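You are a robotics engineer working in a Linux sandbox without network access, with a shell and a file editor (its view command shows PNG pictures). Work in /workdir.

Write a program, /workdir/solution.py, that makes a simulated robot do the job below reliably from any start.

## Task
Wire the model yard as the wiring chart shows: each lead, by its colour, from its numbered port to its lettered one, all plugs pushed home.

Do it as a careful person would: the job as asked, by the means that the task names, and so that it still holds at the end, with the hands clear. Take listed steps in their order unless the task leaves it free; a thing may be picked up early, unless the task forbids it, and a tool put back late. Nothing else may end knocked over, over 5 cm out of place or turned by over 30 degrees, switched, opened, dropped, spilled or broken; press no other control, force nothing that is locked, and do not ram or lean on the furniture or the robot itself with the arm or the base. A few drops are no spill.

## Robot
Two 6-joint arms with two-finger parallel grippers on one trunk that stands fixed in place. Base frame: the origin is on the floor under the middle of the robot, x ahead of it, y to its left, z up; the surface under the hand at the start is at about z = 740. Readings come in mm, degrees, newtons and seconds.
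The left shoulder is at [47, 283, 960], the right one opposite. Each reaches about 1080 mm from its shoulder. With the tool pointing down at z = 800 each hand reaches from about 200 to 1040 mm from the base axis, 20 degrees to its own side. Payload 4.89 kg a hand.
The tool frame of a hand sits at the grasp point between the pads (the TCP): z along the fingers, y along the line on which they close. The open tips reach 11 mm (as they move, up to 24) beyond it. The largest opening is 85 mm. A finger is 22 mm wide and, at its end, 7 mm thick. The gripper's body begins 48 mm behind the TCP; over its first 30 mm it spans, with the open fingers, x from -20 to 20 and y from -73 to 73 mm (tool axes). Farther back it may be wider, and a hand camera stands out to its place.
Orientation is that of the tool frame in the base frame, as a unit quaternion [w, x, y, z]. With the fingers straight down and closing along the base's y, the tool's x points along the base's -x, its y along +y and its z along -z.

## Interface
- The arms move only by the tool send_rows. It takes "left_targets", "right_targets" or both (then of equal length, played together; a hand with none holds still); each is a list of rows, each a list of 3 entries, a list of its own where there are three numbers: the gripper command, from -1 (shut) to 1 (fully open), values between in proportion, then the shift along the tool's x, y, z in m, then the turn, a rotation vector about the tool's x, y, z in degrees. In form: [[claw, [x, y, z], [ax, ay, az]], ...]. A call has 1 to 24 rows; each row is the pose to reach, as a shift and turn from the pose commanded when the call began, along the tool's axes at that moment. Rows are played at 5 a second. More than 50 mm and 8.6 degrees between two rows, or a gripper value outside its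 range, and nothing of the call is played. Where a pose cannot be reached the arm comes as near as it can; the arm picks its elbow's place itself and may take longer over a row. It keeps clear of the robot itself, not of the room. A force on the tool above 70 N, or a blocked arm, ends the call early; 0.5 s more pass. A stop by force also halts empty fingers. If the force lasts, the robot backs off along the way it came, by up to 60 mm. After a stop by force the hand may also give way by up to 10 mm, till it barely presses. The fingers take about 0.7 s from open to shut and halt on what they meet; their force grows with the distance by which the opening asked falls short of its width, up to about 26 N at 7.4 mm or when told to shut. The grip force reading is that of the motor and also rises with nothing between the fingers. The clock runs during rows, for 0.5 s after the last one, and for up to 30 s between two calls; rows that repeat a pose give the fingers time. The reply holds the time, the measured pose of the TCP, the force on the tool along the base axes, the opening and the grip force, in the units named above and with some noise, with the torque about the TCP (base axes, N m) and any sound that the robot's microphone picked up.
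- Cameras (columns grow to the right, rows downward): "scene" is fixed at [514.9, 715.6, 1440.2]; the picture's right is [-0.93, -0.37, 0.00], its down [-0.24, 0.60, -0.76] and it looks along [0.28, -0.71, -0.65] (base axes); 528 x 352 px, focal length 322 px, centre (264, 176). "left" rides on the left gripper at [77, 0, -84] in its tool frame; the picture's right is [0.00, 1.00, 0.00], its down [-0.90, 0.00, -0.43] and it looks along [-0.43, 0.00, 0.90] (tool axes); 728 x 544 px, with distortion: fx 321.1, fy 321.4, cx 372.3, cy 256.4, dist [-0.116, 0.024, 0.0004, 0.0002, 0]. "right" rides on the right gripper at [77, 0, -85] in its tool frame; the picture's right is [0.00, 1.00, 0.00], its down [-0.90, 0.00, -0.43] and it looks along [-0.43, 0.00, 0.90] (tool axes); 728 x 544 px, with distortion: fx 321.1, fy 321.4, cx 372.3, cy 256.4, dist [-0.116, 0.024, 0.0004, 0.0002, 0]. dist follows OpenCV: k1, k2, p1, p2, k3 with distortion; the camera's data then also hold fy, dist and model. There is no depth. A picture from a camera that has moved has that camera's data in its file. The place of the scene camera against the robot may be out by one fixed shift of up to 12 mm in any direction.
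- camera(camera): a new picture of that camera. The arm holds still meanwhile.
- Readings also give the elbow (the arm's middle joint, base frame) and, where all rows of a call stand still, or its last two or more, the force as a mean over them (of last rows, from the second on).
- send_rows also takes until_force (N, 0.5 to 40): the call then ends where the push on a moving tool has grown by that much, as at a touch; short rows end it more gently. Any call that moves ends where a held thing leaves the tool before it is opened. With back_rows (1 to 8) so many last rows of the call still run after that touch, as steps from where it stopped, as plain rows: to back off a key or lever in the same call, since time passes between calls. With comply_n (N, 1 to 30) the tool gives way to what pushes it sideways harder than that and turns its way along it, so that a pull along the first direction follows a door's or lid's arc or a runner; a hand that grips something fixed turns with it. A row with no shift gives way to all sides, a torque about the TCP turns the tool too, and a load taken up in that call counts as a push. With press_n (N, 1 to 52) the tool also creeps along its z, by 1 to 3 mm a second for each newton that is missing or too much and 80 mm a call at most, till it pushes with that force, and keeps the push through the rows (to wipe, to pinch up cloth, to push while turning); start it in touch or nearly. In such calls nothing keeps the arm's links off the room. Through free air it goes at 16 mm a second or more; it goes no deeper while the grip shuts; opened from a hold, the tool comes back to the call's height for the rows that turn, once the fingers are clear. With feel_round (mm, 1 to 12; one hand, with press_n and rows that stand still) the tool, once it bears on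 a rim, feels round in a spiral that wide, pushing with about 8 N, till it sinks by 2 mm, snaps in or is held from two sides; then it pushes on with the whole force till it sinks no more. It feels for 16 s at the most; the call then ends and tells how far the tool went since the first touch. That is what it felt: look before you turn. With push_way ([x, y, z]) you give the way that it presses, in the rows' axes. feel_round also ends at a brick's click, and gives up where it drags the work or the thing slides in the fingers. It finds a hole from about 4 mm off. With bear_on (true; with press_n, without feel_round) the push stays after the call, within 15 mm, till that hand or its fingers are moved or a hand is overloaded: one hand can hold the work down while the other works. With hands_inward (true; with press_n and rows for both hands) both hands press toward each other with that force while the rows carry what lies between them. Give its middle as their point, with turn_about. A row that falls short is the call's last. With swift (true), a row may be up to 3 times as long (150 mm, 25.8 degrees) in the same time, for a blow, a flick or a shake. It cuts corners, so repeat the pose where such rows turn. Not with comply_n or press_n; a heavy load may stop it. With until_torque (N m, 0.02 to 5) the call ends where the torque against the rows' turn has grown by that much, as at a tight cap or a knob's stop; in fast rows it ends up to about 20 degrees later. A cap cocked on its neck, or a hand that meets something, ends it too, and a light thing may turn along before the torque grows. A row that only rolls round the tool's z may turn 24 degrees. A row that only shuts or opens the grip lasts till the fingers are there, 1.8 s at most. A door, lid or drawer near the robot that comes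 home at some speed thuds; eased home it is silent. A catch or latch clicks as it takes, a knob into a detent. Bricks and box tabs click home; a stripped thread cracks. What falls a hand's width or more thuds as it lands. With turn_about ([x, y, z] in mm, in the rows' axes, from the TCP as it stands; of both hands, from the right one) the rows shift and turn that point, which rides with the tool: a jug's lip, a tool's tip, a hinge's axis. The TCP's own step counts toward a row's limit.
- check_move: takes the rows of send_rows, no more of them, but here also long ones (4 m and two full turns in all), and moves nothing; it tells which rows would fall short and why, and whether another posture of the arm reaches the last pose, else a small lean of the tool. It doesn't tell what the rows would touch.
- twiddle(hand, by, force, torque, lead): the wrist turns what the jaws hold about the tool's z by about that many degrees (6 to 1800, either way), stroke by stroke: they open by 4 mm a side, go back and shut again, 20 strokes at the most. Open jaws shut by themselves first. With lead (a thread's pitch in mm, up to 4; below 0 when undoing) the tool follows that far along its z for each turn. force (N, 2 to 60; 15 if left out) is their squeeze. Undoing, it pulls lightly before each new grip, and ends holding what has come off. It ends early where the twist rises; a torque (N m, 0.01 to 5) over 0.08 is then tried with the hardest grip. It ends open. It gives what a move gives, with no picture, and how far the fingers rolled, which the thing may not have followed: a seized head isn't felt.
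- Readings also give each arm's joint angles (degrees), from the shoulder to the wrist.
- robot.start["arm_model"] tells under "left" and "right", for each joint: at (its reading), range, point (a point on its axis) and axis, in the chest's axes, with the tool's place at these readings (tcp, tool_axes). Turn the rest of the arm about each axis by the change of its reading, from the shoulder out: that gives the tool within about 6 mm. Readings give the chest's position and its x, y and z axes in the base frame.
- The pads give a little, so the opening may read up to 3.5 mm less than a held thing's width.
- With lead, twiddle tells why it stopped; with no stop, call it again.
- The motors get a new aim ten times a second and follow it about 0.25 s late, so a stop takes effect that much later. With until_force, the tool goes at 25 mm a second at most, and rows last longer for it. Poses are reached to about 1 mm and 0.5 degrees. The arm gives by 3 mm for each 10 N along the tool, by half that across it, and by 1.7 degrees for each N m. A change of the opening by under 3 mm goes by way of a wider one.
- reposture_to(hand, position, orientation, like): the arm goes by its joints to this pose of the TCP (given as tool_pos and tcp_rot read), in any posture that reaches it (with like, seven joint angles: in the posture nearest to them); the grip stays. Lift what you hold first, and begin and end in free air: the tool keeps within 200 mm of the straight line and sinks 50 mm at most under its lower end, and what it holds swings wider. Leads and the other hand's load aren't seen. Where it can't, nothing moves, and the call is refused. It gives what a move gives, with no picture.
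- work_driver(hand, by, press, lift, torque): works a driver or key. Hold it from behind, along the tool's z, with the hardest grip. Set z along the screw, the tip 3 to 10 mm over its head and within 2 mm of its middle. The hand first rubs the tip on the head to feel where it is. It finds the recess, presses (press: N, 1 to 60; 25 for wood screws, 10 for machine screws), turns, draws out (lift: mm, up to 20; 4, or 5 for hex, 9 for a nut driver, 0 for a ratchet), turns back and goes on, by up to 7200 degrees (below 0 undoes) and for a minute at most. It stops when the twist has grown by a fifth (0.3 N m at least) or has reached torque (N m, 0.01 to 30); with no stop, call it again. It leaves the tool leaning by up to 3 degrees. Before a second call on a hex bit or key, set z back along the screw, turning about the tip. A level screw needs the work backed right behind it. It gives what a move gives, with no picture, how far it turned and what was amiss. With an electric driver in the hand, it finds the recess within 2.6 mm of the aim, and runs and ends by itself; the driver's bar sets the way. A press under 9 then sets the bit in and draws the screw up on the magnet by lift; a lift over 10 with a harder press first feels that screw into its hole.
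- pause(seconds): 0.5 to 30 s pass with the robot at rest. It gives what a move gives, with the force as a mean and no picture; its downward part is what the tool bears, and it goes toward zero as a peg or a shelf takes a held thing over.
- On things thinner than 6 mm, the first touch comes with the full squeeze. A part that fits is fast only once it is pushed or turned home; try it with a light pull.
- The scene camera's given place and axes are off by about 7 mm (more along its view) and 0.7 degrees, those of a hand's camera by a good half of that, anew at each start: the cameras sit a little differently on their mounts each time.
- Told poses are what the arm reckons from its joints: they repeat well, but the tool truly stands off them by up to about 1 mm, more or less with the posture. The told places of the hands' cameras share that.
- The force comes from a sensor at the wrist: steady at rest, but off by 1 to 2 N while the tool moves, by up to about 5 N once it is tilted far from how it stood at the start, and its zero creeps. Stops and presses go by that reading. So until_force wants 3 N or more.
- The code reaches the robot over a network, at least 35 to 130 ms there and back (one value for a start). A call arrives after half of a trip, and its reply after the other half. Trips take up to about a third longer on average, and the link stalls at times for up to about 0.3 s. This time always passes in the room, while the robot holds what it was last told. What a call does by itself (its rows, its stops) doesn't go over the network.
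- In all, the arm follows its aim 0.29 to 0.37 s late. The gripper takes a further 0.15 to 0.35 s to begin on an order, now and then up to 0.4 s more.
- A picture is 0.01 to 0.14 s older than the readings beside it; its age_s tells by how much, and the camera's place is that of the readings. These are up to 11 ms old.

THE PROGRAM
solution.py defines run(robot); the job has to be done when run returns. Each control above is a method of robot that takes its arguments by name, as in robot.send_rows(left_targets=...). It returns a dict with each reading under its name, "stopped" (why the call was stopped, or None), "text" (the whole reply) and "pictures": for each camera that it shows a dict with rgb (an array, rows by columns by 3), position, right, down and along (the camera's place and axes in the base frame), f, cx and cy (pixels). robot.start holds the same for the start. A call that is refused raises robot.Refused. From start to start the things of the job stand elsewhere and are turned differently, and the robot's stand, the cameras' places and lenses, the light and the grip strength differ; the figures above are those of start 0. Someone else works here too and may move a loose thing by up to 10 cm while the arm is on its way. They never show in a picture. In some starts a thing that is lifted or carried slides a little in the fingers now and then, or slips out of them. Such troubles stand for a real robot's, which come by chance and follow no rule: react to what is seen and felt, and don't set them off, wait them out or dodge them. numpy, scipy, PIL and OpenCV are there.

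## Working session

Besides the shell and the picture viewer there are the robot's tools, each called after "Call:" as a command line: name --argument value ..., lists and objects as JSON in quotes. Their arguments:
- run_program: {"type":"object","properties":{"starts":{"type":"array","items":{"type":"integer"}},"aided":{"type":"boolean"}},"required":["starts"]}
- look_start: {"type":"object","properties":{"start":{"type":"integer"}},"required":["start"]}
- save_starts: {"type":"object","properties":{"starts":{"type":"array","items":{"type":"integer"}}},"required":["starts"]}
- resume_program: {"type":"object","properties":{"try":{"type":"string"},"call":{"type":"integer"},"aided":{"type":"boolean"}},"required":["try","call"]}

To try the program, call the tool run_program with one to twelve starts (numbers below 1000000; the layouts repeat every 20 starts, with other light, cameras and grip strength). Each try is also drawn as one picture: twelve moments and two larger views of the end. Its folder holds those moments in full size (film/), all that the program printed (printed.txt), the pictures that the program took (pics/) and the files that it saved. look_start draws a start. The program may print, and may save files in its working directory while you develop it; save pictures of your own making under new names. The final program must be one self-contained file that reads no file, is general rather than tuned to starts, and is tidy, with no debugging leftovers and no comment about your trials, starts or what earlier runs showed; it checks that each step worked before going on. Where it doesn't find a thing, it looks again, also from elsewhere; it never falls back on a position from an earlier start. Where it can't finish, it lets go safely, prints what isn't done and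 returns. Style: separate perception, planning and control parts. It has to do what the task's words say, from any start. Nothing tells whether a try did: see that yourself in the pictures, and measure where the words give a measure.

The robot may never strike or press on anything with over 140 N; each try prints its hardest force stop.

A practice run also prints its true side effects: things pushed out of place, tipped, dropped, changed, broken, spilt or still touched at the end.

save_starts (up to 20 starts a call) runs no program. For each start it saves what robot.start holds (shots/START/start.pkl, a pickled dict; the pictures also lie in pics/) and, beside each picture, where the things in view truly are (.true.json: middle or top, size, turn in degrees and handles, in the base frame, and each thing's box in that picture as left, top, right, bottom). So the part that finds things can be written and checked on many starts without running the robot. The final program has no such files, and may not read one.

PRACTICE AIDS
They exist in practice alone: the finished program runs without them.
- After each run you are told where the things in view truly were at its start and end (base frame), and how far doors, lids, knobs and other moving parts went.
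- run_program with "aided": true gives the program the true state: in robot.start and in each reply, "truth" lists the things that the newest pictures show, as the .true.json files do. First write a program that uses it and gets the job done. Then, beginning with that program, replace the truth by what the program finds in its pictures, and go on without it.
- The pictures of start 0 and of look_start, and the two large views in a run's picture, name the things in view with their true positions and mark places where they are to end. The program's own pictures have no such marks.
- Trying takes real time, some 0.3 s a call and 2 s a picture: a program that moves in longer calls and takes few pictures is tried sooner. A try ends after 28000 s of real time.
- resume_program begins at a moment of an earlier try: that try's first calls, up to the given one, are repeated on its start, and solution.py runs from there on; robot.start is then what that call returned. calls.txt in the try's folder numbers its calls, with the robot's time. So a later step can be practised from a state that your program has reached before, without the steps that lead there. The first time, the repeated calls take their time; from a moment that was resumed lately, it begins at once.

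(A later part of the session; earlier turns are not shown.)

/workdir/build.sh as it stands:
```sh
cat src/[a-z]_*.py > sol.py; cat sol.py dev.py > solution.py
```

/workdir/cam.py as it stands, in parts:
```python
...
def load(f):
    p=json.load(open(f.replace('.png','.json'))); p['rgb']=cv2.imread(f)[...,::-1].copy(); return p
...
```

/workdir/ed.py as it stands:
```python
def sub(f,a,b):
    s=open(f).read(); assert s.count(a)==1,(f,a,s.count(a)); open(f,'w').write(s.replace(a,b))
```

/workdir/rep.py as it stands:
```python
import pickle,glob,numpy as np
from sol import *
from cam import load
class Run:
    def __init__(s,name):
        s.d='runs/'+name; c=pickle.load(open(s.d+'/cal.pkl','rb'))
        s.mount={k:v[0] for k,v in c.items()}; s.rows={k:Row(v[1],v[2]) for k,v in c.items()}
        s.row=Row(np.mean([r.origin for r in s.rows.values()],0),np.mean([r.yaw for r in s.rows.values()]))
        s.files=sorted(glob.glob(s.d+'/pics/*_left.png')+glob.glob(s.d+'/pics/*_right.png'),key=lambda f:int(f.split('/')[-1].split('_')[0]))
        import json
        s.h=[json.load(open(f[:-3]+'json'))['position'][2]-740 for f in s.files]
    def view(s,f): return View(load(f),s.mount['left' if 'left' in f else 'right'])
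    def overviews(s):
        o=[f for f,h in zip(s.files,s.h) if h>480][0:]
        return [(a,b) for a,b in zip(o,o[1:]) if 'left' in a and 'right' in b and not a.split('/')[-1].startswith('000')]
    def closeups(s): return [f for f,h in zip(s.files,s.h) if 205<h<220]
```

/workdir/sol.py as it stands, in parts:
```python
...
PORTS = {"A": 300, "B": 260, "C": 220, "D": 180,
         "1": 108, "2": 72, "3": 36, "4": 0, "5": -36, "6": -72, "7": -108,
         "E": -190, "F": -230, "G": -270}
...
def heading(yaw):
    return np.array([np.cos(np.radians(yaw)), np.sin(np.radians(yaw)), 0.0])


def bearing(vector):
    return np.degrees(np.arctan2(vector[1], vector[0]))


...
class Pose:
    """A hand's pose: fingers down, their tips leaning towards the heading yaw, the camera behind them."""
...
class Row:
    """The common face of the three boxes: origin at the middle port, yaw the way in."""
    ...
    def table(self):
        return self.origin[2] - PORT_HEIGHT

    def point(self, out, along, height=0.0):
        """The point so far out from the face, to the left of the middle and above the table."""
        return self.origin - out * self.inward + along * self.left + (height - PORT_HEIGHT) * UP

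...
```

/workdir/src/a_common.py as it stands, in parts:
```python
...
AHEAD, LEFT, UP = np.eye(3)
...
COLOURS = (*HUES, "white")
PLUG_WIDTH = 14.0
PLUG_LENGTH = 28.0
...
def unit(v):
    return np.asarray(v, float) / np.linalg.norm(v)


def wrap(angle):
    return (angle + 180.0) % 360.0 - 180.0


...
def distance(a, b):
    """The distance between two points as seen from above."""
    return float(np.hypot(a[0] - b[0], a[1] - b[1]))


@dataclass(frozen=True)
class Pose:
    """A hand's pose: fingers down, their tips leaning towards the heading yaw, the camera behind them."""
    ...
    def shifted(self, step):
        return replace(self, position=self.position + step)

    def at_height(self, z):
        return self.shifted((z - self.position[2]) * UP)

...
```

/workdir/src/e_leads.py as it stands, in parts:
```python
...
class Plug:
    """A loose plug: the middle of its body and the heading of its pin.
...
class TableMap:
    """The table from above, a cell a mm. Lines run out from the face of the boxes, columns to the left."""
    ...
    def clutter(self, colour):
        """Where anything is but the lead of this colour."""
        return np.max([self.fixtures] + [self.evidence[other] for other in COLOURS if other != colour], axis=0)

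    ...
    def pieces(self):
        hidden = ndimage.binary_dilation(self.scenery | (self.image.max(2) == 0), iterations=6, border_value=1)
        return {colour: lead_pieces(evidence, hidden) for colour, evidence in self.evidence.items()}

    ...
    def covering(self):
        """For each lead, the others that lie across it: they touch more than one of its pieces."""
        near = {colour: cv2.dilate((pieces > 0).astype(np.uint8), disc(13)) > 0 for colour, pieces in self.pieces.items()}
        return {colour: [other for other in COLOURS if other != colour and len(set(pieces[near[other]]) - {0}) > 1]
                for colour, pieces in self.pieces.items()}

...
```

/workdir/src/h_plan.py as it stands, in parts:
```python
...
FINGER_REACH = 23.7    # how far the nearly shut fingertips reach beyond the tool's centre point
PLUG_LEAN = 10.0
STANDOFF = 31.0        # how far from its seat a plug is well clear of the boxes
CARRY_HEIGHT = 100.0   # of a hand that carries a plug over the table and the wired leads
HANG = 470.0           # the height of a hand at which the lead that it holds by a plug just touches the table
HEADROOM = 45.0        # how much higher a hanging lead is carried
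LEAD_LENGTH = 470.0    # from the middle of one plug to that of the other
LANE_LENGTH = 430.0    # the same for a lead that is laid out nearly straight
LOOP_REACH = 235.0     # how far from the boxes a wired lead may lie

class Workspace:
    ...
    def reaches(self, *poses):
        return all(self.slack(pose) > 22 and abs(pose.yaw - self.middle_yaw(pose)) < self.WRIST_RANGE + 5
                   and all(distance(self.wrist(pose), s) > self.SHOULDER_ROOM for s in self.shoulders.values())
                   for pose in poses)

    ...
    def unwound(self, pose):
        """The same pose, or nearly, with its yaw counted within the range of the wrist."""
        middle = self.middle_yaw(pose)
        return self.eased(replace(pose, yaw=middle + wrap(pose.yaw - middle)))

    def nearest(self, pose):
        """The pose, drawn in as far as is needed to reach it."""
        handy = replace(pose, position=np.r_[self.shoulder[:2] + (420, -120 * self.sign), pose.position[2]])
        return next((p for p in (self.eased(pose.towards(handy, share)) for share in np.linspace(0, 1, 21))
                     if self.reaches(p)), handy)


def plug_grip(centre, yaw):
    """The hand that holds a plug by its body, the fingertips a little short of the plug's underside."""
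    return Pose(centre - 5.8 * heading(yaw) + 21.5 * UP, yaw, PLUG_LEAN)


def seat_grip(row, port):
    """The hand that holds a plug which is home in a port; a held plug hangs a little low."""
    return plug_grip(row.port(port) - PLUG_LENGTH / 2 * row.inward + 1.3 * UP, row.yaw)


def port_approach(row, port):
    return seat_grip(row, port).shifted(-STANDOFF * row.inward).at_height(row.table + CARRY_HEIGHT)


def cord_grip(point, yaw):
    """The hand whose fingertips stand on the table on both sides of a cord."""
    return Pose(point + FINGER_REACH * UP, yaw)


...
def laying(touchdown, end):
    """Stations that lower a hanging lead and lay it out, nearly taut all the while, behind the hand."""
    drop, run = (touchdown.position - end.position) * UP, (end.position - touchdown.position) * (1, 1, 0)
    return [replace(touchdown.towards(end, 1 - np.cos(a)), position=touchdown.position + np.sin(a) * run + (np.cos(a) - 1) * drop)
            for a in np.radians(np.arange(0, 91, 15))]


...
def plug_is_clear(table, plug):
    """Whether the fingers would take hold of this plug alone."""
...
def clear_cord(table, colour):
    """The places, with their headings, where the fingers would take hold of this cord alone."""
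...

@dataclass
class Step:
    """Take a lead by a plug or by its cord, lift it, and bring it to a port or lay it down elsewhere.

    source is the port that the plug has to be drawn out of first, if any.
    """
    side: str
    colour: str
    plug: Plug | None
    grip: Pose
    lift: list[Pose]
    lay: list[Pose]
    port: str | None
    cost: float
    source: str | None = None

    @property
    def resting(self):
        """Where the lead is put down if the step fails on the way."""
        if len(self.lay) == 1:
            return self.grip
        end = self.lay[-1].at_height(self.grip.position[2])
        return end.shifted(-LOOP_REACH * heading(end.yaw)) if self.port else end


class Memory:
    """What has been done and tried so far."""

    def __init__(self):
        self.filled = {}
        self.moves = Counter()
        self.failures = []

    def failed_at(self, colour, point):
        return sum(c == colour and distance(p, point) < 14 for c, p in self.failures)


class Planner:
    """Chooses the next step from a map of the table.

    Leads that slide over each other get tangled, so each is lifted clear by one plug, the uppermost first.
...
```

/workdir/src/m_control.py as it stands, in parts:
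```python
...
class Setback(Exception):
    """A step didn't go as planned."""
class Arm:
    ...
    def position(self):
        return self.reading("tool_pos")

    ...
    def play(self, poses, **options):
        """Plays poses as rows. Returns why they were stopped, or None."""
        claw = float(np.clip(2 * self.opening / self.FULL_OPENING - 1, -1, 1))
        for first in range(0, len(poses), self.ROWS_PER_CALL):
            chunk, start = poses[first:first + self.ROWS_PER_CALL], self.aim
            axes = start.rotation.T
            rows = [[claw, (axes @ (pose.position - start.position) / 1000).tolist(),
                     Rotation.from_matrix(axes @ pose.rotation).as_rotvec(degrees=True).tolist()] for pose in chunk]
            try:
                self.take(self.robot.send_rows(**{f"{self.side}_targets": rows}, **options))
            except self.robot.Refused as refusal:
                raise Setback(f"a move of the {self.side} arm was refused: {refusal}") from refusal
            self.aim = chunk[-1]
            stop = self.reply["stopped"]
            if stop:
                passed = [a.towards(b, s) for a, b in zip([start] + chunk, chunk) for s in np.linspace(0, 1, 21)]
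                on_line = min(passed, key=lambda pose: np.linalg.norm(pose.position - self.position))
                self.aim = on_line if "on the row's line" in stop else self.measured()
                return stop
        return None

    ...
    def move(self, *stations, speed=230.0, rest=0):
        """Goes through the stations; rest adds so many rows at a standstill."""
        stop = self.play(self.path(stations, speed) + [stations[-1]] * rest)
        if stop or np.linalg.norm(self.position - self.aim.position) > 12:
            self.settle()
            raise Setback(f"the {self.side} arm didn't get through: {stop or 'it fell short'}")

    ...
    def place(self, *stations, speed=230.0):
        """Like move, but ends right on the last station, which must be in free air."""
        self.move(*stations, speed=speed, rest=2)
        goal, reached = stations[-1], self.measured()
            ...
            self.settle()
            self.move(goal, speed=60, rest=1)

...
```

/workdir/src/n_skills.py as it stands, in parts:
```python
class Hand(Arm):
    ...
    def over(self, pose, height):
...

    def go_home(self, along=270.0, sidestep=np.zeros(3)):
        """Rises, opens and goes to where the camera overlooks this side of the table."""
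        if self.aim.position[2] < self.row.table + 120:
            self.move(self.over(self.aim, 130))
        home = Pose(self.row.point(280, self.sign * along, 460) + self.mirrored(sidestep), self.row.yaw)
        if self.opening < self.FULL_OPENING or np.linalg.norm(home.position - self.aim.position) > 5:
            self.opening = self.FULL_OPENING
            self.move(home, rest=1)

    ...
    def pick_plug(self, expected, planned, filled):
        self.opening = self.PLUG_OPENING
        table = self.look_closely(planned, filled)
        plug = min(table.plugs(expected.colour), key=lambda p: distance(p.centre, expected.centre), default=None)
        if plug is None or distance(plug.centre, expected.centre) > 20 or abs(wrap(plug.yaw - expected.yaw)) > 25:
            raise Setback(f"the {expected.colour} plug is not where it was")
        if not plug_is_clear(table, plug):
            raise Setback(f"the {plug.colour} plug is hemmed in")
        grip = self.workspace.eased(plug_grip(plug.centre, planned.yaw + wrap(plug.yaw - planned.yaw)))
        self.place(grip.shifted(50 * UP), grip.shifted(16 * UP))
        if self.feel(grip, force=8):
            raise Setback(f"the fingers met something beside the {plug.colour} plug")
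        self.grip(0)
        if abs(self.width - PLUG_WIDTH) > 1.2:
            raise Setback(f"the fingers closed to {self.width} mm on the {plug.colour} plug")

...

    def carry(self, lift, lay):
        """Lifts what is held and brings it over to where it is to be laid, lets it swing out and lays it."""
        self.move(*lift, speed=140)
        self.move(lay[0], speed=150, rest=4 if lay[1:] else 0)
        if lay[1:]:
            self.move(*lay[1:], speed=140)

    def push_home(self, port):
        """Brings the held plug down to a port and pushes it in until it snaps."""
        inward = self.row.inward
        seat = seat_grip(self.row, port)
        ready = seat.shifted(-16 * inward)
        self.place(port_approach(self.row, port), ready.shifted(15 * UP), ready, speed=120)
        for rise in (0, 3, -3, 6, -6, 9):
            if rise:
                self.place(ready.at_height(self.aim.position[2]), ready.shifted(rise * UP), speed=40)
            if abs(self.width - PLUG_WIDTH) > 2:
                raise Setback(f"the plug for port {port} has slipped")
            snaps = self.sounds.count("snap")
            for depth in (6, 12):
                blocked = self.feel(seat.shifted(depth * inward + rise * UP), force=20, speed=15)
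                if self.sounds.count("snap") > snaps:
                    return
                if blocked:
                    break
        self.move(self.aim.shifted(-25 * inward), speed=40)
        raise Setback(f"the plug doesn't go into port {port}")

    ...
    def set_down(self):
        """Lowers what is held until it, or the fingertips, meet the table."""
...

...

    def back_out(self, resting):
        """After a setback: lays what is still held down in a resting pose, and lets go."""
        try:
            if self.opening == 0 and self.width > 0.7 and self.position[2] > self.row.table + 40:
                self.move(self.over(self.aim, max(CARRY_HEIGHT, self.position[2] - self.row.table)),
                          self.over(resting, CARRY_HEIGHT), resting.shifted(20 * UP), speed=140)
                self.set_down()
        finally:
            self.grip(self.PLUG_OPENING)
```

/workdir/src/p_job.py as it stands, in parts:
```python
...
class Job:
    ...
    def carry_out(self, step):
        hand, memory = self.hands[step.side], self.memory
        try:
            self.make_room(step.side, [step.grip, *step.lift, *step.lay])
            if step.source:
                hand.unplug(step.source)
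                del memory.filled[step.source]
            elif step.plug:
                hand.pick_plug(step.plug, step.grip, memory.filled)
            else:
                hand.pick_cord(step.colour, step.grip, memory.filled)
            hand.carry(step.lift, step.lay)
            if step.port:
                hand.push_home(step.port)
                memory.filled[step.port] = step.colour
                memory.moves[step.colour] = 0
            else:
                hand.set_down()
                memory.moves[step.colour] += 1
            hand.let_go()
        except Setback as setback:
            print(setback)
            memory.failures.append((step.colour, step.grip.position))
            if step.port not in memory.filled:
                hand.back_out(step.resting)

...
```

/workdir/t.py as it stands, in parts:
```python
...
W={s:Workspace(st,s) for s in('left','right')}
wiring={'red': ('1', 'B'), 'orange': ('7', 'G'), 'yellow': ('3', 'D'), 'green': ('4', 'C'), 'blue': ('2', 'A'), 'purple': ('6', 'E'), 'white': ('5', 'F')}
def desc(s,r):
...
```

```bash
cd /workdir && cat > t6.py <<'E'
from t import *
import sys
def routes(row,ports,roll=0):
    out=[]
    for (port,other),reach,angle in product(permutations(ports),(340,375,410),range(15,60,5)):
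        way=np.sign(PORTS[other]-PORTS[port])
        landing=row.point(0,PORTS[port],7)+reach*heading(row.yaw+way*(180-angle))
        end=port_approach(row,port)
        td=Pose(np.r_[landing[:2],row.table+HANG],bearing(end.position-landing),PLUG_LEAN)
        tail=plug_grip(landing,row.yaw+way*(172-angle))
        ok2=any(w.reaches(tail,seat_grip(row,other)) for w in W.values())
        ok3=any(w.reaches(w.unwound(tail),seat_grip(row,other)) for w in W.values())
        for s,w in W.items():
            if w.reaches(*laying(td,end),seat_grip(row,port)): out.append((s[0]+port,ok2,ok3))
    return out
for x in (740,840,890,940):
  for y in (-150,-100,-50,50,100):
    row=Row(np.array([x,y,773.]),0.)
    t=[]
    for c,p in wiring.items():
        r=routes(row,p)
        t.append(f'{c[:3]} {sum(a[1] for a in r):3d}/{sum(a[2] for a in r):3d}/{len(r):3d}')
    print(x,f'{y:4d}',' | '.join(t))
E
sh build.sh; python t6.py; python - <<'E'
import json,glob
S=set()
for k in range(20):
    d=json.load(open(glob.glob(f'/workdir/shots/{k}/pics/*scene.true.json')[0]))
    if k==0: print(str(d)[:600])
E
```

```text
740 -150 red  90/ 90/ 90 | ora  49/ 49/ 49 | yel  90/ 90/ 90 | gre  96/ 96/ 96 | blu  96/ 96/ 96 | pur  51/ 51/ 51 | whi  51/ 51/ 51
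740 -100 red  90/ 90/ 90 | ora  51/ 51/ 51 | yel  90/ 90/ 90 | gre  96/ 96/ 96 | blu  96/ 96/ 96 | pur  51/ 51/ 51 | whi  55/ 55/ 55
740  -50 red  90/ 90/ 90 | ora  51/ 51/ 51 | yel  91/ 91/ 91 | gre  96/ 96/ 96 | blu  54/ 66/ 66 | pur  57/ 57/ 57 | whi  54/ 60/ 60
740   50 red  51/ 51/ 51 | ora  90/ 90/ 90 | yel  87/ 87/ 87 | gre  51/ 63/ 63 | blu  57/ 57/ 57 | pur  89/ 89/ 89 | whi  95/ 95/ 95
740  100 red  51/ 51/ 51 | ora  91/ 91/ 91 | yel  55/ 55/ 55 | gre  54/ 60/ 60 | blu  50/ 50/ 50 | pur  89/ 89/ 89 | whi  94/ 94/ 94
840 -150 red  81/ 81/ 81 | ora  54/ 54/ 54 | yel  81/ 81/ 81 | gre  41/ 59/ 59 | blu  42/ 60/ 60 | pur  54/ 54/ 54 | whi  54/ 54/ 54
840 -100 red  42/ 54/ 54 | ora  54/ 54/ 54 | yel  81/ 81/ 81 | gre  87/ 87/ 87 | blu  47/ 59/ 59 | pur  54/ 54/ 54 | whi  54/ 54/ 54
840  -50 red  46/ 52/ 52 | ora  54/ 54/ 54 | yel  42/ 54/ 54 | gre  48/ 60/ 60 | blu  52/ 58/ 58 | pur  51/ 51/ 51 | whi  51/ 55/ 55
840   50 red  54/ 54/ 54 | ora  49/ 55/ 55 | yel  48/ 52/ 52 | gre  52/ 58/ 58 | blu  54/ 54/ 54 | pur  46/ 52/ 52 | whi  45/ 57/ 57
840  100 red  54/ 54/ 54 | ora  45/ 57/ 57 | yel  54/ 54/ 54 | gre  54/ 54/ 54 | blu  54/ 54/ 54 | pur  80/ 80/ 80 | whi  45/ 57/ 57
890 -150 red  37/ 49/ 49 | ora  54/ 54/ 54 | yel  37/ 49/ 49 | gre  11/ 26/ 26 | blu  12/ 27/ 27 | pur  54/ 54/ 54 | whi  54/ 54/ 54
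890 -100 red  41/ 47/ 47 | ora  54/ 54/ 54 | yel  10/ 22/ 22 | gre   9/ 27/ 27 | blu  41/ 53/ 53 | pur  51/ 51/ 51 | whi  54/ 54/ 54
890  -50 red  42/ 45/ 45 | ora  51/ 51/ 51 | yel  36/ 48/ 48 | gre  42/ 54/ 54 | blu  45/ 50/ 50 | pur  48/ 48/ 48 | whi  51/ 51/ 51
890   50 red  51/ 51/ 51 | ora  45/ 48/ 48 | yel  48/ 48/ 48 | gre  48/ 51/ 51 | blu  54/ 54/ 54 | pur  39/ 44/ 44 | whi  39/ 51/ 51
890  100 red  54/ 54/ 54 | ora  43/ 49/ 49 | yel  51/ 51/ 51 | gre  51/ 51/ 51 | blu  54/ 54/ 54 | pur  35/ 47/ 47 | whi  10/ 25/ 25
940 -150 red   0/  0/  9 | ora  54/ 54/ 54 | yel   0/  0/ 10 | gre   3/ 17/ 17 | blu   4/ 18/ 18 | pur  50/ 50/ 50 | whi  51/ 51/ 51
940 -100 red   0/  0/ 13 | ora  51/ 51/ 51 | yel   1/ 10/ 10 | gre   3/ 18/ 18 | blu   0/  0/ 15 | pur  48/ 48/ 48 | whi  49/ 49/ 49
940  -50 red  40/ 43/ 43 | ora  48/ 48/ 48 | yel   0/  0/ 11 | gre   5/ 16/ 16 | blu   0/  0/ 18 | pur  45/ 45/ 45 | whi  47/ 47/ 47
940   50 red  48/ 48/ 48 | ora  41/ 44/ 44 | yel  44/ 44/ 44 | gre  43/ 46/ 46 | blu  51/ 51/ 51 | pur   0/  0/ 11 | whi   0/  0/ 14
940  100 red  51/ 51/ 51 | ora   0/  0/ 14 | yel  47/ 47/ 47 | gre  48/ 48/ 48 | blu  52/ 52/ 52 | pur   0/  0/  7 | whi   2/ 15/ 15
{'time_s': 0.0, 'things': [{'name': 'red lead', 'centre': [543.0, -116.0, 743.0], 'corners': [[457.0, -111.0, 742.0], [462.0, -150.0, 742.0], [650.0, -126.0, 747.0], [641.0, -73.0, 747.0]], 'top_z': 747.0, 'box': [316, 171, 378, 191]}, {'name': 'red plug', 'centre': [662.0, -69.0, 747.0], 'size': [14.0, 14.0, 46.0], 'yaw': -81.0, 'tilt': 90, 'foot_top_z': [740.0, 754.0], 'box': [302, 178, 316, 184]}, {'name': 'red plug', 'centre': [671.0, -123.0, 747.0], 'size': [14.0, 14.0, 46.0], 'yaw': -81.0, 'tilt': 90, 'foot_top_z': [740.0, 754.0], 'box': [304, 168, 317, 174]}, {'name': 'blue lead', 'cent
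```

```bash
cd /workdir && python - <<'E'
s=open('src/h_plan.py').read()
i=s.index('@dataclass\nclass Step:')
s=s[:i]+'''@dataclass
class Step:
    """Take a lead by a plug or by its cord, lift it, and bring it to a port or lay it down elsewhere.

    source is the port that the plug has to be drawn out of first, if any.
    """
    side: str
    colour: str
    plug: Plug | None
    grip: Pose
    lift: list[Pose]
    arrival: Pose
    lay: list[Pose]
    port: str | None
    cost: float
    source: str | None = None

    @property
    def stations(self):
        return [*self.lift, self.arrival, *self.lay]


class Memory:
    """What has been done and tried so far."""

    def __init__(self):
        self.filled = {}
        self.moves = Counter()
        self.failures = []

    def failed_at(self, colour, point):
        return sum(c == colour and distance(p, point) < 14 for c, p in self.failures)


class Planner:
    """Chooses the next step from a map of the table.

    Leads that slide over each other get tangled, so each is lifted clear by one plug, the uppermost first,
    and leads that are woven into each other are parted before all else. A wired lead loops over the table
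    in front of its ports; the loose leads that lie there are first parked in lanes at the back.
    Costs count roughly in extra steps.
    """
    STARTED_COST, WOVEN_COST, BURYING_COST, BURIED_COST = -20.0, -10.0, 5.0, 10.0

    def __init__(self, table, wiring, workspaces, memory):
        self.table, self.row, self.wiring = table, table.row, wiring
        self.workspaces, self.memory = workspaces, memory
        self.open_ports = {colour: sorted(set(ports) - set(memory.filled), key=PORTS.get)
                           for colour, ports in wiring.items() if set(ports) - set(memory.filled)}
        self.loose = [colour for colour, ports in self.open_ports.items() if len(ports) == 2]
        self.plugs = {colour: table.plugs(colour)[:len(ports)] for colour, ports in self.open_ports.items()}
        self.free_plugs = {colour: [plug for plug in plugs if plug_is_clear(table, plug)
                                    and memory.failed_at(colour, plug.centre) < 2]
                           for colour, plugs in self.plugs.items()}
        self.points = {colour: table.points(colour) for colour in self.open_ports}
        self.parkings = {}

    def next_step(self):
        plans = [plan for plan in map(self.plan, self.open_ports) if plan]
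        return min(plans, key=lambda plan: plan[0])[1] if plans else None

    def plan(self, colour):
        """The cost of getting a lead wired, and the first step to that end; None if there is no way."""
        moves = self.memory.moves[colour]
        if colour not in self.loose:
            pinned = self.table.covering[colour] and not moves
            step = (self.last_plug(colour) or (moves < 2 and self.passing_on(colour))
                    or (pinned and self.freeing(colour)) or self.unplugging(colour))
            return step and (step.cost + self.STARTED_COST, step)
        on_top = self.uppermost(colour) == colour
        if on_top and moves < 3 and all(plug.burial for plug in self.free_plugs[colour]) and self.parking(colour):
            return self.parking(colour).cost + self.WOVEN_COST, self.parking(colour)
        plan = self.first_plug(colour)
        if plan:
            return plan
        step = self.parking(colour) or self.freeing(colour)
        return step and (step.cost + (1.5 if on_top else self.BURIED_COST), step)

    def uppermost(self, colour):
        """The loose lead that has to be lifted first on the way to this one."""
        def depth(lead):
            burial = min((plug.burial for plug in self.free_plugs[lead]), default=2.0)
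            return burial and burial + 0.1 * self.memory.moves[lead]

        top = min([colour, *(other for other in self.table.covering[colour] if other in self.loose)], key=depth)
        return colour if top == colour else self.uppermost(top)

    def sockets(self, colour):
        return [port for port in self.wiring[colour] if port in self.memory.filled]

    def on_table(self, out, along):
        """The middle of a plug that lies there."""
        return self.row.point(out, along, PLUG_WIDTH / 2)

    def room_for(self, colour):
        return self.table.room(self.table.clutter(colour) > 0.5)

    # -- making steps

    def with_arm(self, colour, plug, grip, peel, lay, port, cost):
        """The step with the arm that reaches all of it best, if any does."""
        steps = []
        for side, workspace in self.workspaces.items():
            start = workspace.unwound(grip)
            poses = [start, start.shifted(45 * UP), *lay] + ([seat_grip(self.row, port)] if port else [])
            if workspace.reaches(*poses):
                lift = [poses[1], *(workspace.nearest(replace(start, position=point)) for point in peel)]
                arrival = workspace.nearest(lay[0].at_height(peel[-1][2]))
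                step = Step(side, colour, plug, start, lift, arrival, lay, port, cost)
                steps.append((min(map(workspace.slack, poses)), step))
        return max(steps, key=lambda choice: choice[0])[1] if steps else None

    def hop(self, plug, end, port, cost):
        """The step that carries a plug low over the table, while its lead stays down."""
        peel = [np.r_[plug.centre[:2], self.row.table + CARRY_HEIGHT]]
        return self.with_arm(plug.colour, plug, plug_grip(plug.centre, plug.yaw), peel, [end], port, cost)

    def flight(self, plug, landing, end, port, cost):
        """The step that peels a lead off the table by a plug and sets its other plug down on the landing."""
        points = self.points[plug.colour]
        middle = points.mean(0) if len(points) else plug.centre
        tail = next((other.centre for other in self.plugs[plug.colour] if other is not plug), middle)
        peel = [np.r_[point[:2], self.row.table + height]
                for point, height in ((middle, HANG / 2), (tail, HANG - 20), (tail, HANG + HEADROOM))]
        touchdown = Pose(np.r_[landing[:2], self.row.table + HANG], bearing(end.position - landing), PLUG_LEAN)
        grip = plug_grip(plug.centre, plug.yaw)
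        return self.with_arm(plug.colour, plug, grip, peel, laying(touchdown, end), port, cost)

    def wrong_way(self, plug, to_left):
        """The cost of making this plug a lead's left or right end, against the bend that its cord has kept."""
        others = [other for other in self.plugs[plug.colour] if other is not plug]
        if not others or not len(self.points[plug.colour]):
            return 0.5
        bulge = np.cross(others[0].centre - plug.centre, self.points[plug.colour].mean(0) - plug.centre)[2]
        return 0.0 if (bulge < 0) == to_left else 2.0

    def within_reach(self, centre, yaw, port):
        """Whether one arm could take a plug that lay like this and bring it to the port."""
        grip, seat = plug_grip(centre, yaw), seat_grip(self.row, port)
        return any(workspace.reaches(grip, seat) for workspace in self.workspaces.values())

    # -- wiring

    def landings(self, colour):
        """The ways to start on a lead: the cost, the first port, where the other plug lands, the leads in the way."""
        fixed = [self.table.pieces[other] > 0 for other in COLOURS if other not in self.loose]
        room = self.table.room(np.max([self.table.fixtures, *fixed], axis=0))
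        for (port, other_port), reach, angle in product(permutations(self.open_ports[colour]),
                                                        (340, 375, 410), range(15, 56, 5)):
            way = np.sign(PORTS[other_port] - PORTS[port])
            landing = self.on_table(0, PORTS[port]) + reach * heading(self.row.yaw + way * (180 - angle))
            cost = (abs(angle - 40) / 100 + (410 - reach) / 400 + np.interp(room([landing])[0], (30, 75), (3, 0))
                    + (not self.within_reach(landing, self.row.yaw + way * (172 - angle), other_port)))
            yield cost, port, landing, self.in_the_way(colour, port, landing)

    def in_the_way(self, colour, port, landing):
        """The other loose leads that this one would come to lie on, and those that lie on them."""
        corners = [self.row.port(name) for name in self.wiring[colour]]
        corners += [self.row.point(LOOP_REACH, PORTS[port]), *(landing + 30 * heading(a) for a in range(0, 360, 90))]
        outline = cv2.convexHull(np.array(corners, np.float32)[:, :2].copy())
        leads = {other for other in self.loose if other != colour and 1 < sum(
            cv2.pointPolygonTest(outline, point, True) > -20 for point in self.points[other][::3, :2].tolist())}
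        return sorted(leads | set(map(self.uppermost, leads)))

    def first_plug(self, colour):
        """The cheapest way to start on a lead: its cost, and the step itself or one that clears the way."""
        options = []
        for (cost, port, landing, blockers), plug in product(self.landings(colour), self.free_plugs[colour]):
            clearing = [step for step in map(self.parking, blockers) if step and step.cost < self.BURYING_COST]
            cost += (self.wrong_way(plug, port == self.open_ports[colour][1])
                     + (plug.burial and self.BURIED_COST + 5 * plug.burial)
                     + sum(step.cost for step in clearing) + self.BURYING_COST * (len(blockers) - len(clearing)))
            options.append((cost, plug, landing, port, clearing))
        for cost, plug, landing, port, clearing in sorted(options, key=lambda option: option[0]):
            step = self.flight(plug, landing, port_approach(self.row, port), port, cost)
            if step:
                ready = [other for other in clearing if self.uppermost(other.colour) == other.colour]
                return cost, min(ready, key=lambda other: other.cost, default=step)
        return None

    def last_plug(self, colour):
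        port, = self.open_ports[colour]
        return first(self.hop(plug, port_approach(self.row, port), port, 0.0) for plug in self.free_plugs[colour])

    def passing_on(self, colour):
        """The step that lays a half-wired lead's loose plug down so that the arm which reaches its port can take it."""
        port, = self.open_ports[colour]
        socket, = map(self.row.port, self.sockets(colour))
        way, room = np.sign(PORTS[port] - self.row.along(socket)), self.room_for(colour)
        spots = [(self.on_table(0, self.row.along(socket)) + reach * heading(self.row.yaw + way * (180 - angle)),
                  self.row.yaw + way * (150 - angle)) for angle, reach in product(range(45, 14, -10), (370, 330))]
        return first(self.hop(plug, plug_grip(spot + 20 * UP, yaw), None, 1.0)
                     for plug, (spot, yaw) in product(self.free_plugs[colour], spots)
                     if room([spot])[0] > 35 and self.within_reach(spot, yaw, port))

    # -- making room

    def parking(self, colour):
        if colour not in self.parkings:
            self.parkings[colour] = self.into_lane(colour, self.free_plugs[colour])
        return self.parkings[colour]

    def unplugging(self, colour):
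        """The step that starts afresh on a half-wired lead whose other plug can't be taken."""
        port, = self.sockets(colour)
        drawn = Plug(colour, self.row.port(port) - (STANDOFF + PLUG_LENGTH / 2) * self.row.inward, self.row.yaw)
        step = self.into_lane(colour, [drawn])
        return step and replace(step, source=port)

    def into_lane(self, colour, plugs):
        """The step that lays a lead out in a lane at the back of the table, by one of these plugs."""
        room, options = self.room_for(colour), []
        sag = np.outer(np.interp(np.abs(np.linspace(-1, 1, 21)), (0, 0.4, 1), (90, 30, 0)), -self.row.inward)
        for plug, way in product(plugs, (1, -1)):
            plug_cost = (1 + 1.5 * self.memory.moves[colour] + self.wrong_way(plug, way > 0) / 2
                         + 10 * (plug.burial - min(other.burial for other in plugs)))
            for out, along in product(range(455, 270, -15), range(-240, 241, 30)):
                landing, head = (self.on_table(out, along + end * way * LANE_LENGTH / 2) for end in (-1, 1))
                gaps = room(np.linspace(landing, head, len(sag)) + sag)
                cost = (plug_cost + np.interp(gaps[[0, -1]], (25, 60), (1.5, 0)).sum() + 3 * np.mean(gaps < 22)
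                        + (455 - out) / 150 + abs(along) / 600)
                options.append((cost, plug, landing, plug_grip(head + 20 * UP, self.row.yaw + 90 * way)))
        return first(self.flight(plug, landing, end, None, cost)
                     for cost, plug, landing, end in sorted(options, key=lambda option: option[0])
                     if self.can_start_from(colour, landing, end.position))

    def can_start_from(self, colour, *ends):
        """Whether the arm on the side of a lead's ports reaches that end of a lane."""
        workspace = self.workspaces["left" if sum(PORTS[port] for port in self.wiring[colour]) > 0 else "right"]
        end = max(ends, key=lambda point: workspace.sign * self.row.along(point))
        return workspace.reaches(plug_grip(end, self.row.yaw + 90 * workspace.sign))

    def cord_holds(self, colour):
        """Ways to take a lead by its cord: the cost, the grip, the end that will dangle, what holds the other end."""
        places = [place for place in clear_cord(self.table, colour) if not self.memory.failed_at(colour, place[0])]
        if not places:
            return
        sockets, middle = [self.row.port(port) for port in self.sockets(colour)], self.points[colour].mean(0)
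        for plug in self.plugs[colour]:
            behind = [(point, yaw) for point, yaw in places if 45 < distance(point, plug.centre) < 170
                      and abs(wrap(bearing(plug.centre - point) - plug.yaw)) < 50]
            if behind:
                point, yaw = min(behind, key=lambda place: abs(distance(place[0], plug.centre) - 65))
                others = [other.centre for other in self.plugs[colour] if other is not plug]
                yield 2.0, point, yaw, plug.centre, [*sockets, *others, middle][0]
        anchor = [*sockets, self.on_table(0, self.row.along(middle))][0]
        point, yaw = max(places, key=lambda place: distance(place[0], anchor))
        yield 4.0, point, yaw, point + 150 * unit((point - anchor) * (1, 1, 0)), anchor

    def freeing(self, colour):
        """The step that takes a lead by its cord and lays a plug down where the fingers can get at it."""
        room, options = self.room_for(colour), []
        for (cost, point, yaw, tip, anchor), out, along in product(self.cord_holds(colour),
                                                                   range(250, 441, 25), range(-350, 351, 25)):
            landing, length = self.on_table(out, along), distance(point, tip)
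            span = distance(landing, anchor)
            strained = self.sockets(colour) and np.hypot(span, length + 60) > LEAD_LENGTH - 30 - length
            if length + 130 < span < 390 and not strained:
                yaw += 180 * (heading(yaw) @ (tip - point) > 0)
                inward = bearing(anchor - landing)
                head = landing + (length + 10) * heading(inward)
                cost += (1.5 * self.memory.moves[colour] + np.interp(room([landing, head]), (25, 70), (2, 0)).sum()
                         + abs(wrap(inward - yaw)) / 200 + distance(point, head) / 500 + length / 200)
                options.append((cost, point, yaw, landing, head, inward, length))
        for option, flip in product(sorted(options, key=lambda option: option[0]), (0, 180)):
            cost, point, yaw, landing, head, inward, length = option
            height = self.row.table + FINGER_REACH + length + PLUG_LENGTH / 2
            lay = laying(Pose(np.r_[landing[:2], height], wrap(inward + flip)),
                         cord_grip(np.r_[head[:2], self.row.table + 12], wrap(inward + flip)))
            peel = [np.r_[point[:2], height + HEADROOM]]
            step = self.with_arm(colour, None, cord_grip(point, yaw + flip), peel, lay, None, cost)
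            if step and abs(step.grip.yaw - step.arrival.yaw) <= 180:
                return step
        return None


'''
open('src/h_plan.py','w').write(s)
from ed import sub
f='src/h_plan.py'
sub(f,"LOOP_REACH = 235.0     # how far from the boxes a wired lead may lie","LOOP_REACH = 215.0     # how far from the boxes a wired lead lies")
sub('src/a_common.py','''@dataclass(frozen=True)
class Pose:''','''def first(candidates):
    """The first candidate that isn't None, or None."""
    return next(filter(None, candidates), None)


@dataclass(frozen=True)
class Pose:''')
sub('src/m_control.py','''        for first in range(0, len(poses), self.ROWS_PER_CALL):
            chunk, start = poses[first:first + self.ROWS_PER_CALL], self.aim''','''        for k in range(0, len(poses), self.ROWS_PER_CALL):
            chunk, start = poses[k:k + self.ROWS_PER_CALL], self.aim''')
f='src/n_skills.py'
sub(f,'''    def carry(self, lift, lay):
        """Lifts what is held and brings it over to where it is to be laid, lets it swing out and lays it."""
        self.move(*lift, speed=140)
        self.move(lay[0], speed=150, rest=4 if lay[1:] else 0)
        if lay[1:]:
            self.move(*lay[1:], speed=140)
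''','''    def carry(self, step):
        """Lifts what is held and brings it over to where it is to be laid, lets it swing out and lays it."""
        self.move(*step.lift, speed=140)
        self.move(step.arrival, speed=150, rest=6 if step.lay[1:] else 0)
        self.move(*step.lay, speed=140)
''')
sub(f,'''    def back_out(self, resting):
        """After a setback: lays what is still held down in a resting pose, and lets go."""
        try:
            if self.opening == 0 and self.width > 0.7 and self.position[2] > self.row.table + 40:
                self.move(self.over(self.aim, max(CARRY_HEIGHT, self.position[2] - self.row.table)),
                          self.over(resting, CARRY_HEIGHT), resting.shifted(20 * UP), speed=140)
                self.set_down()
        finally:
            self.grip(self.PLUG_OPENING)
''','''    def back_out(self, step):
        """After a setback: takes what is still held back the way that it came, and lets go."""
        try:
            if self.opening == 0 and self.width > 0.7 and self.position[2] > self.row.table + 40:
                gaps = [np.linalg.norm(station.position - self.position) for station in step.stations]
                self.move(*step.stations[np.argmin(gaps)::-1], speed=140)
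                self.set_down()
        finally:
            self.grip(self.PLUG_OPENING)
''')
sub(f,'''        if abs(self.width - PLUG_WIDTH) > 1.2:
            raise Setback(f"the fingers closed to {self.width} mm on the {plug.colour} plug")''','''        if not self.holds_plug():
            raise Setback(f"the fingers closed to {self.width} mm on the {plug.colour} plug")''')
sub(f,'''            if abs(self.width - PLUG_WIDTH) > 2:
''','''            if not self.holds_plug():
''')
sub(f,'''        if abs(self.width - PLUG_WIDTH) > 1.2:
            raise Setback(f"the fingers closed to {self.width} mm on the plug in port''','''        if not self.holds_plug():
            raise Setback(f"the fingers closed to {self.width} mm on the plug in port''')
sub(f,'''    def go_home(self''','''    def holds_plug(self):
        """Whether the fingers are as far apart as a plug's faces or edges, so that nothing else is caught."""
        return abs(self.width - PLUG_WIDTH) < 1.5 or abs(self.width - np.sqrt(2) * PLUG_WIDTH) < 0.8

    def go_home(self''')
f='src/p_job.py'
sub(f,"[step.grip, *step.lift, *step.lay]","step.stations")
sub(f,"hand.carry(step.lift, step.lay)","hand.carry(step)")
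sub(f,"hand.back_out(step.resting)","hand.back_out(step)")
E
sh build.sh; python t.py | grep -v "^  "; cat > t5.py <<'E'
from t import *
r=Run('009_start102'); O=r.overviews()
def at(k,filled,moves={}):
    a,b=O[k-1]; mem=Memory(); mem.filled={p:c for c,ps in wiring.items() for p in ps if p in filled}
    t0=time.time();m=TableMap([r.view(a),r.view(b)],r.row,mem.filled)
    p=Planner(m,wiring,W,mem); s=p.next_step()
    print(k,desc(s,r.row),{c:v for c,v in m.covering.items() if v},round(time.time()-t0,1)); return p
at(3,''); at(16,'AB12567EFG');at(17,'AB12567EFG');at(18,'AB12567EFG')
p=at(5,'F'); print(desc(p.passing_on('white'),r.row),desc(p.freeing('white'),r.row),desc(p.unplugging('white'),r.row))
E
python t5.py
```

```text
007_start60 [790.  -0. 773.] R yellow plug (111,-354) y-30 c1.2 -> (440,215) (440,-209) 2.4
007_start61 [740.   1. 773.] L white plug (129,-226) y2 c1.2 -> (425,215) (425,-209) 2.2
007_start62 [890. -99. 774.] L purple plug (56,93) y-28 c1.2 -> (425,215) (425,-209) 2.2
007_start65 [839.  -0. 773.] L red plug (54,-121) y-16 c1.2 -> (425,215) (425,-209) 2.3
007_start77 [790.   0. 773.] L orange plug (58,-29) y-12 c1.2 -> (425,215) (425,-209) 2.1
007_start79 [740.  51. 773.] R green plug (92,126) y8 c1.2 -> (425,-215) (425,209) 2.0
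008_start84 [841. -50. 773.] L green plug (93,97) y-24 c1.2 -> (425,215) (425,-209) 2.1
008_start97 [789.   0. 773.] L orange plug (57,-30) y-14 c1.2 -> (425,215) (425,-209) 2.0
3 R white plug (48,-188) y-12 c0.0 -> (314,34) F {'orange': ['red'], 'green': ['purple']} 2.1
16 L yellow plug (310,-43) y88 c0.3 -> (294,10) D {'green': ['yellow'], 'blue': ['red'], 'purple': ['orange', 'white'], 'white': ['orange', 'purple']} 1.4
17 L green plug (321,149) y90 c0.1 -> (336,-15) C {'blue': ['red'], 'purple': ['orange', 'white'], 'white': ['orange', 'purple']} 1.4
18 R yellow plug (442,-182) y-84 c0.1 -> (355,241) 3 {'green': ['yellow'], 'blue': ['red'], 'purple': ['orange', 'white'], 'white': ['orange', 'purple']} 1.4
5 R white plug (317,-58) y116 c0.0 -> 5 {'red': ['orange'], 'yellow': ['white'], 'green': ['purple']} 2.0
R white plug (317,-58) y116 c1.0 -> (260,26) R white CORD (283,-106) y-46 c2.5 -> (300,-50) (236,-88) R white plug (51,-230) y-0 c2.2 -> (350,95) (350,-329)
```

```bash
cd /workdir && ls && wc -l src/*.py dev.py build.sh && cat build.sh
```

```text
base.py
build.sh
cam.py
dbg.py
dev.py
e1.py
e2.py
e3.py
e4.py
ed.py
ex.py
mm.py
mont.py
old
pics
rep.py
runs
shots
sol.py
solution.py
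src
start0
t.py
t2.py
t3.py
t4.py
t5.py
t6.py
t_cal.py
t_chart.py
t_col.py
t_ring.py
v
   95 src/a_common.py
   57 src/b_camera.py
  119 src/c_ports.py
  104 src/d_chart.py
  185 src/e_leads.py
  394 src/h_plan.py
  118 src/m_control.py
  126 src/n_skills.py
  188 src/p_job.py
   60 dev.py
    1 build.sh
 1447 total
cat src/[a-z]_*.py > sol.py; cat sol.py dev.py > solution.py
```

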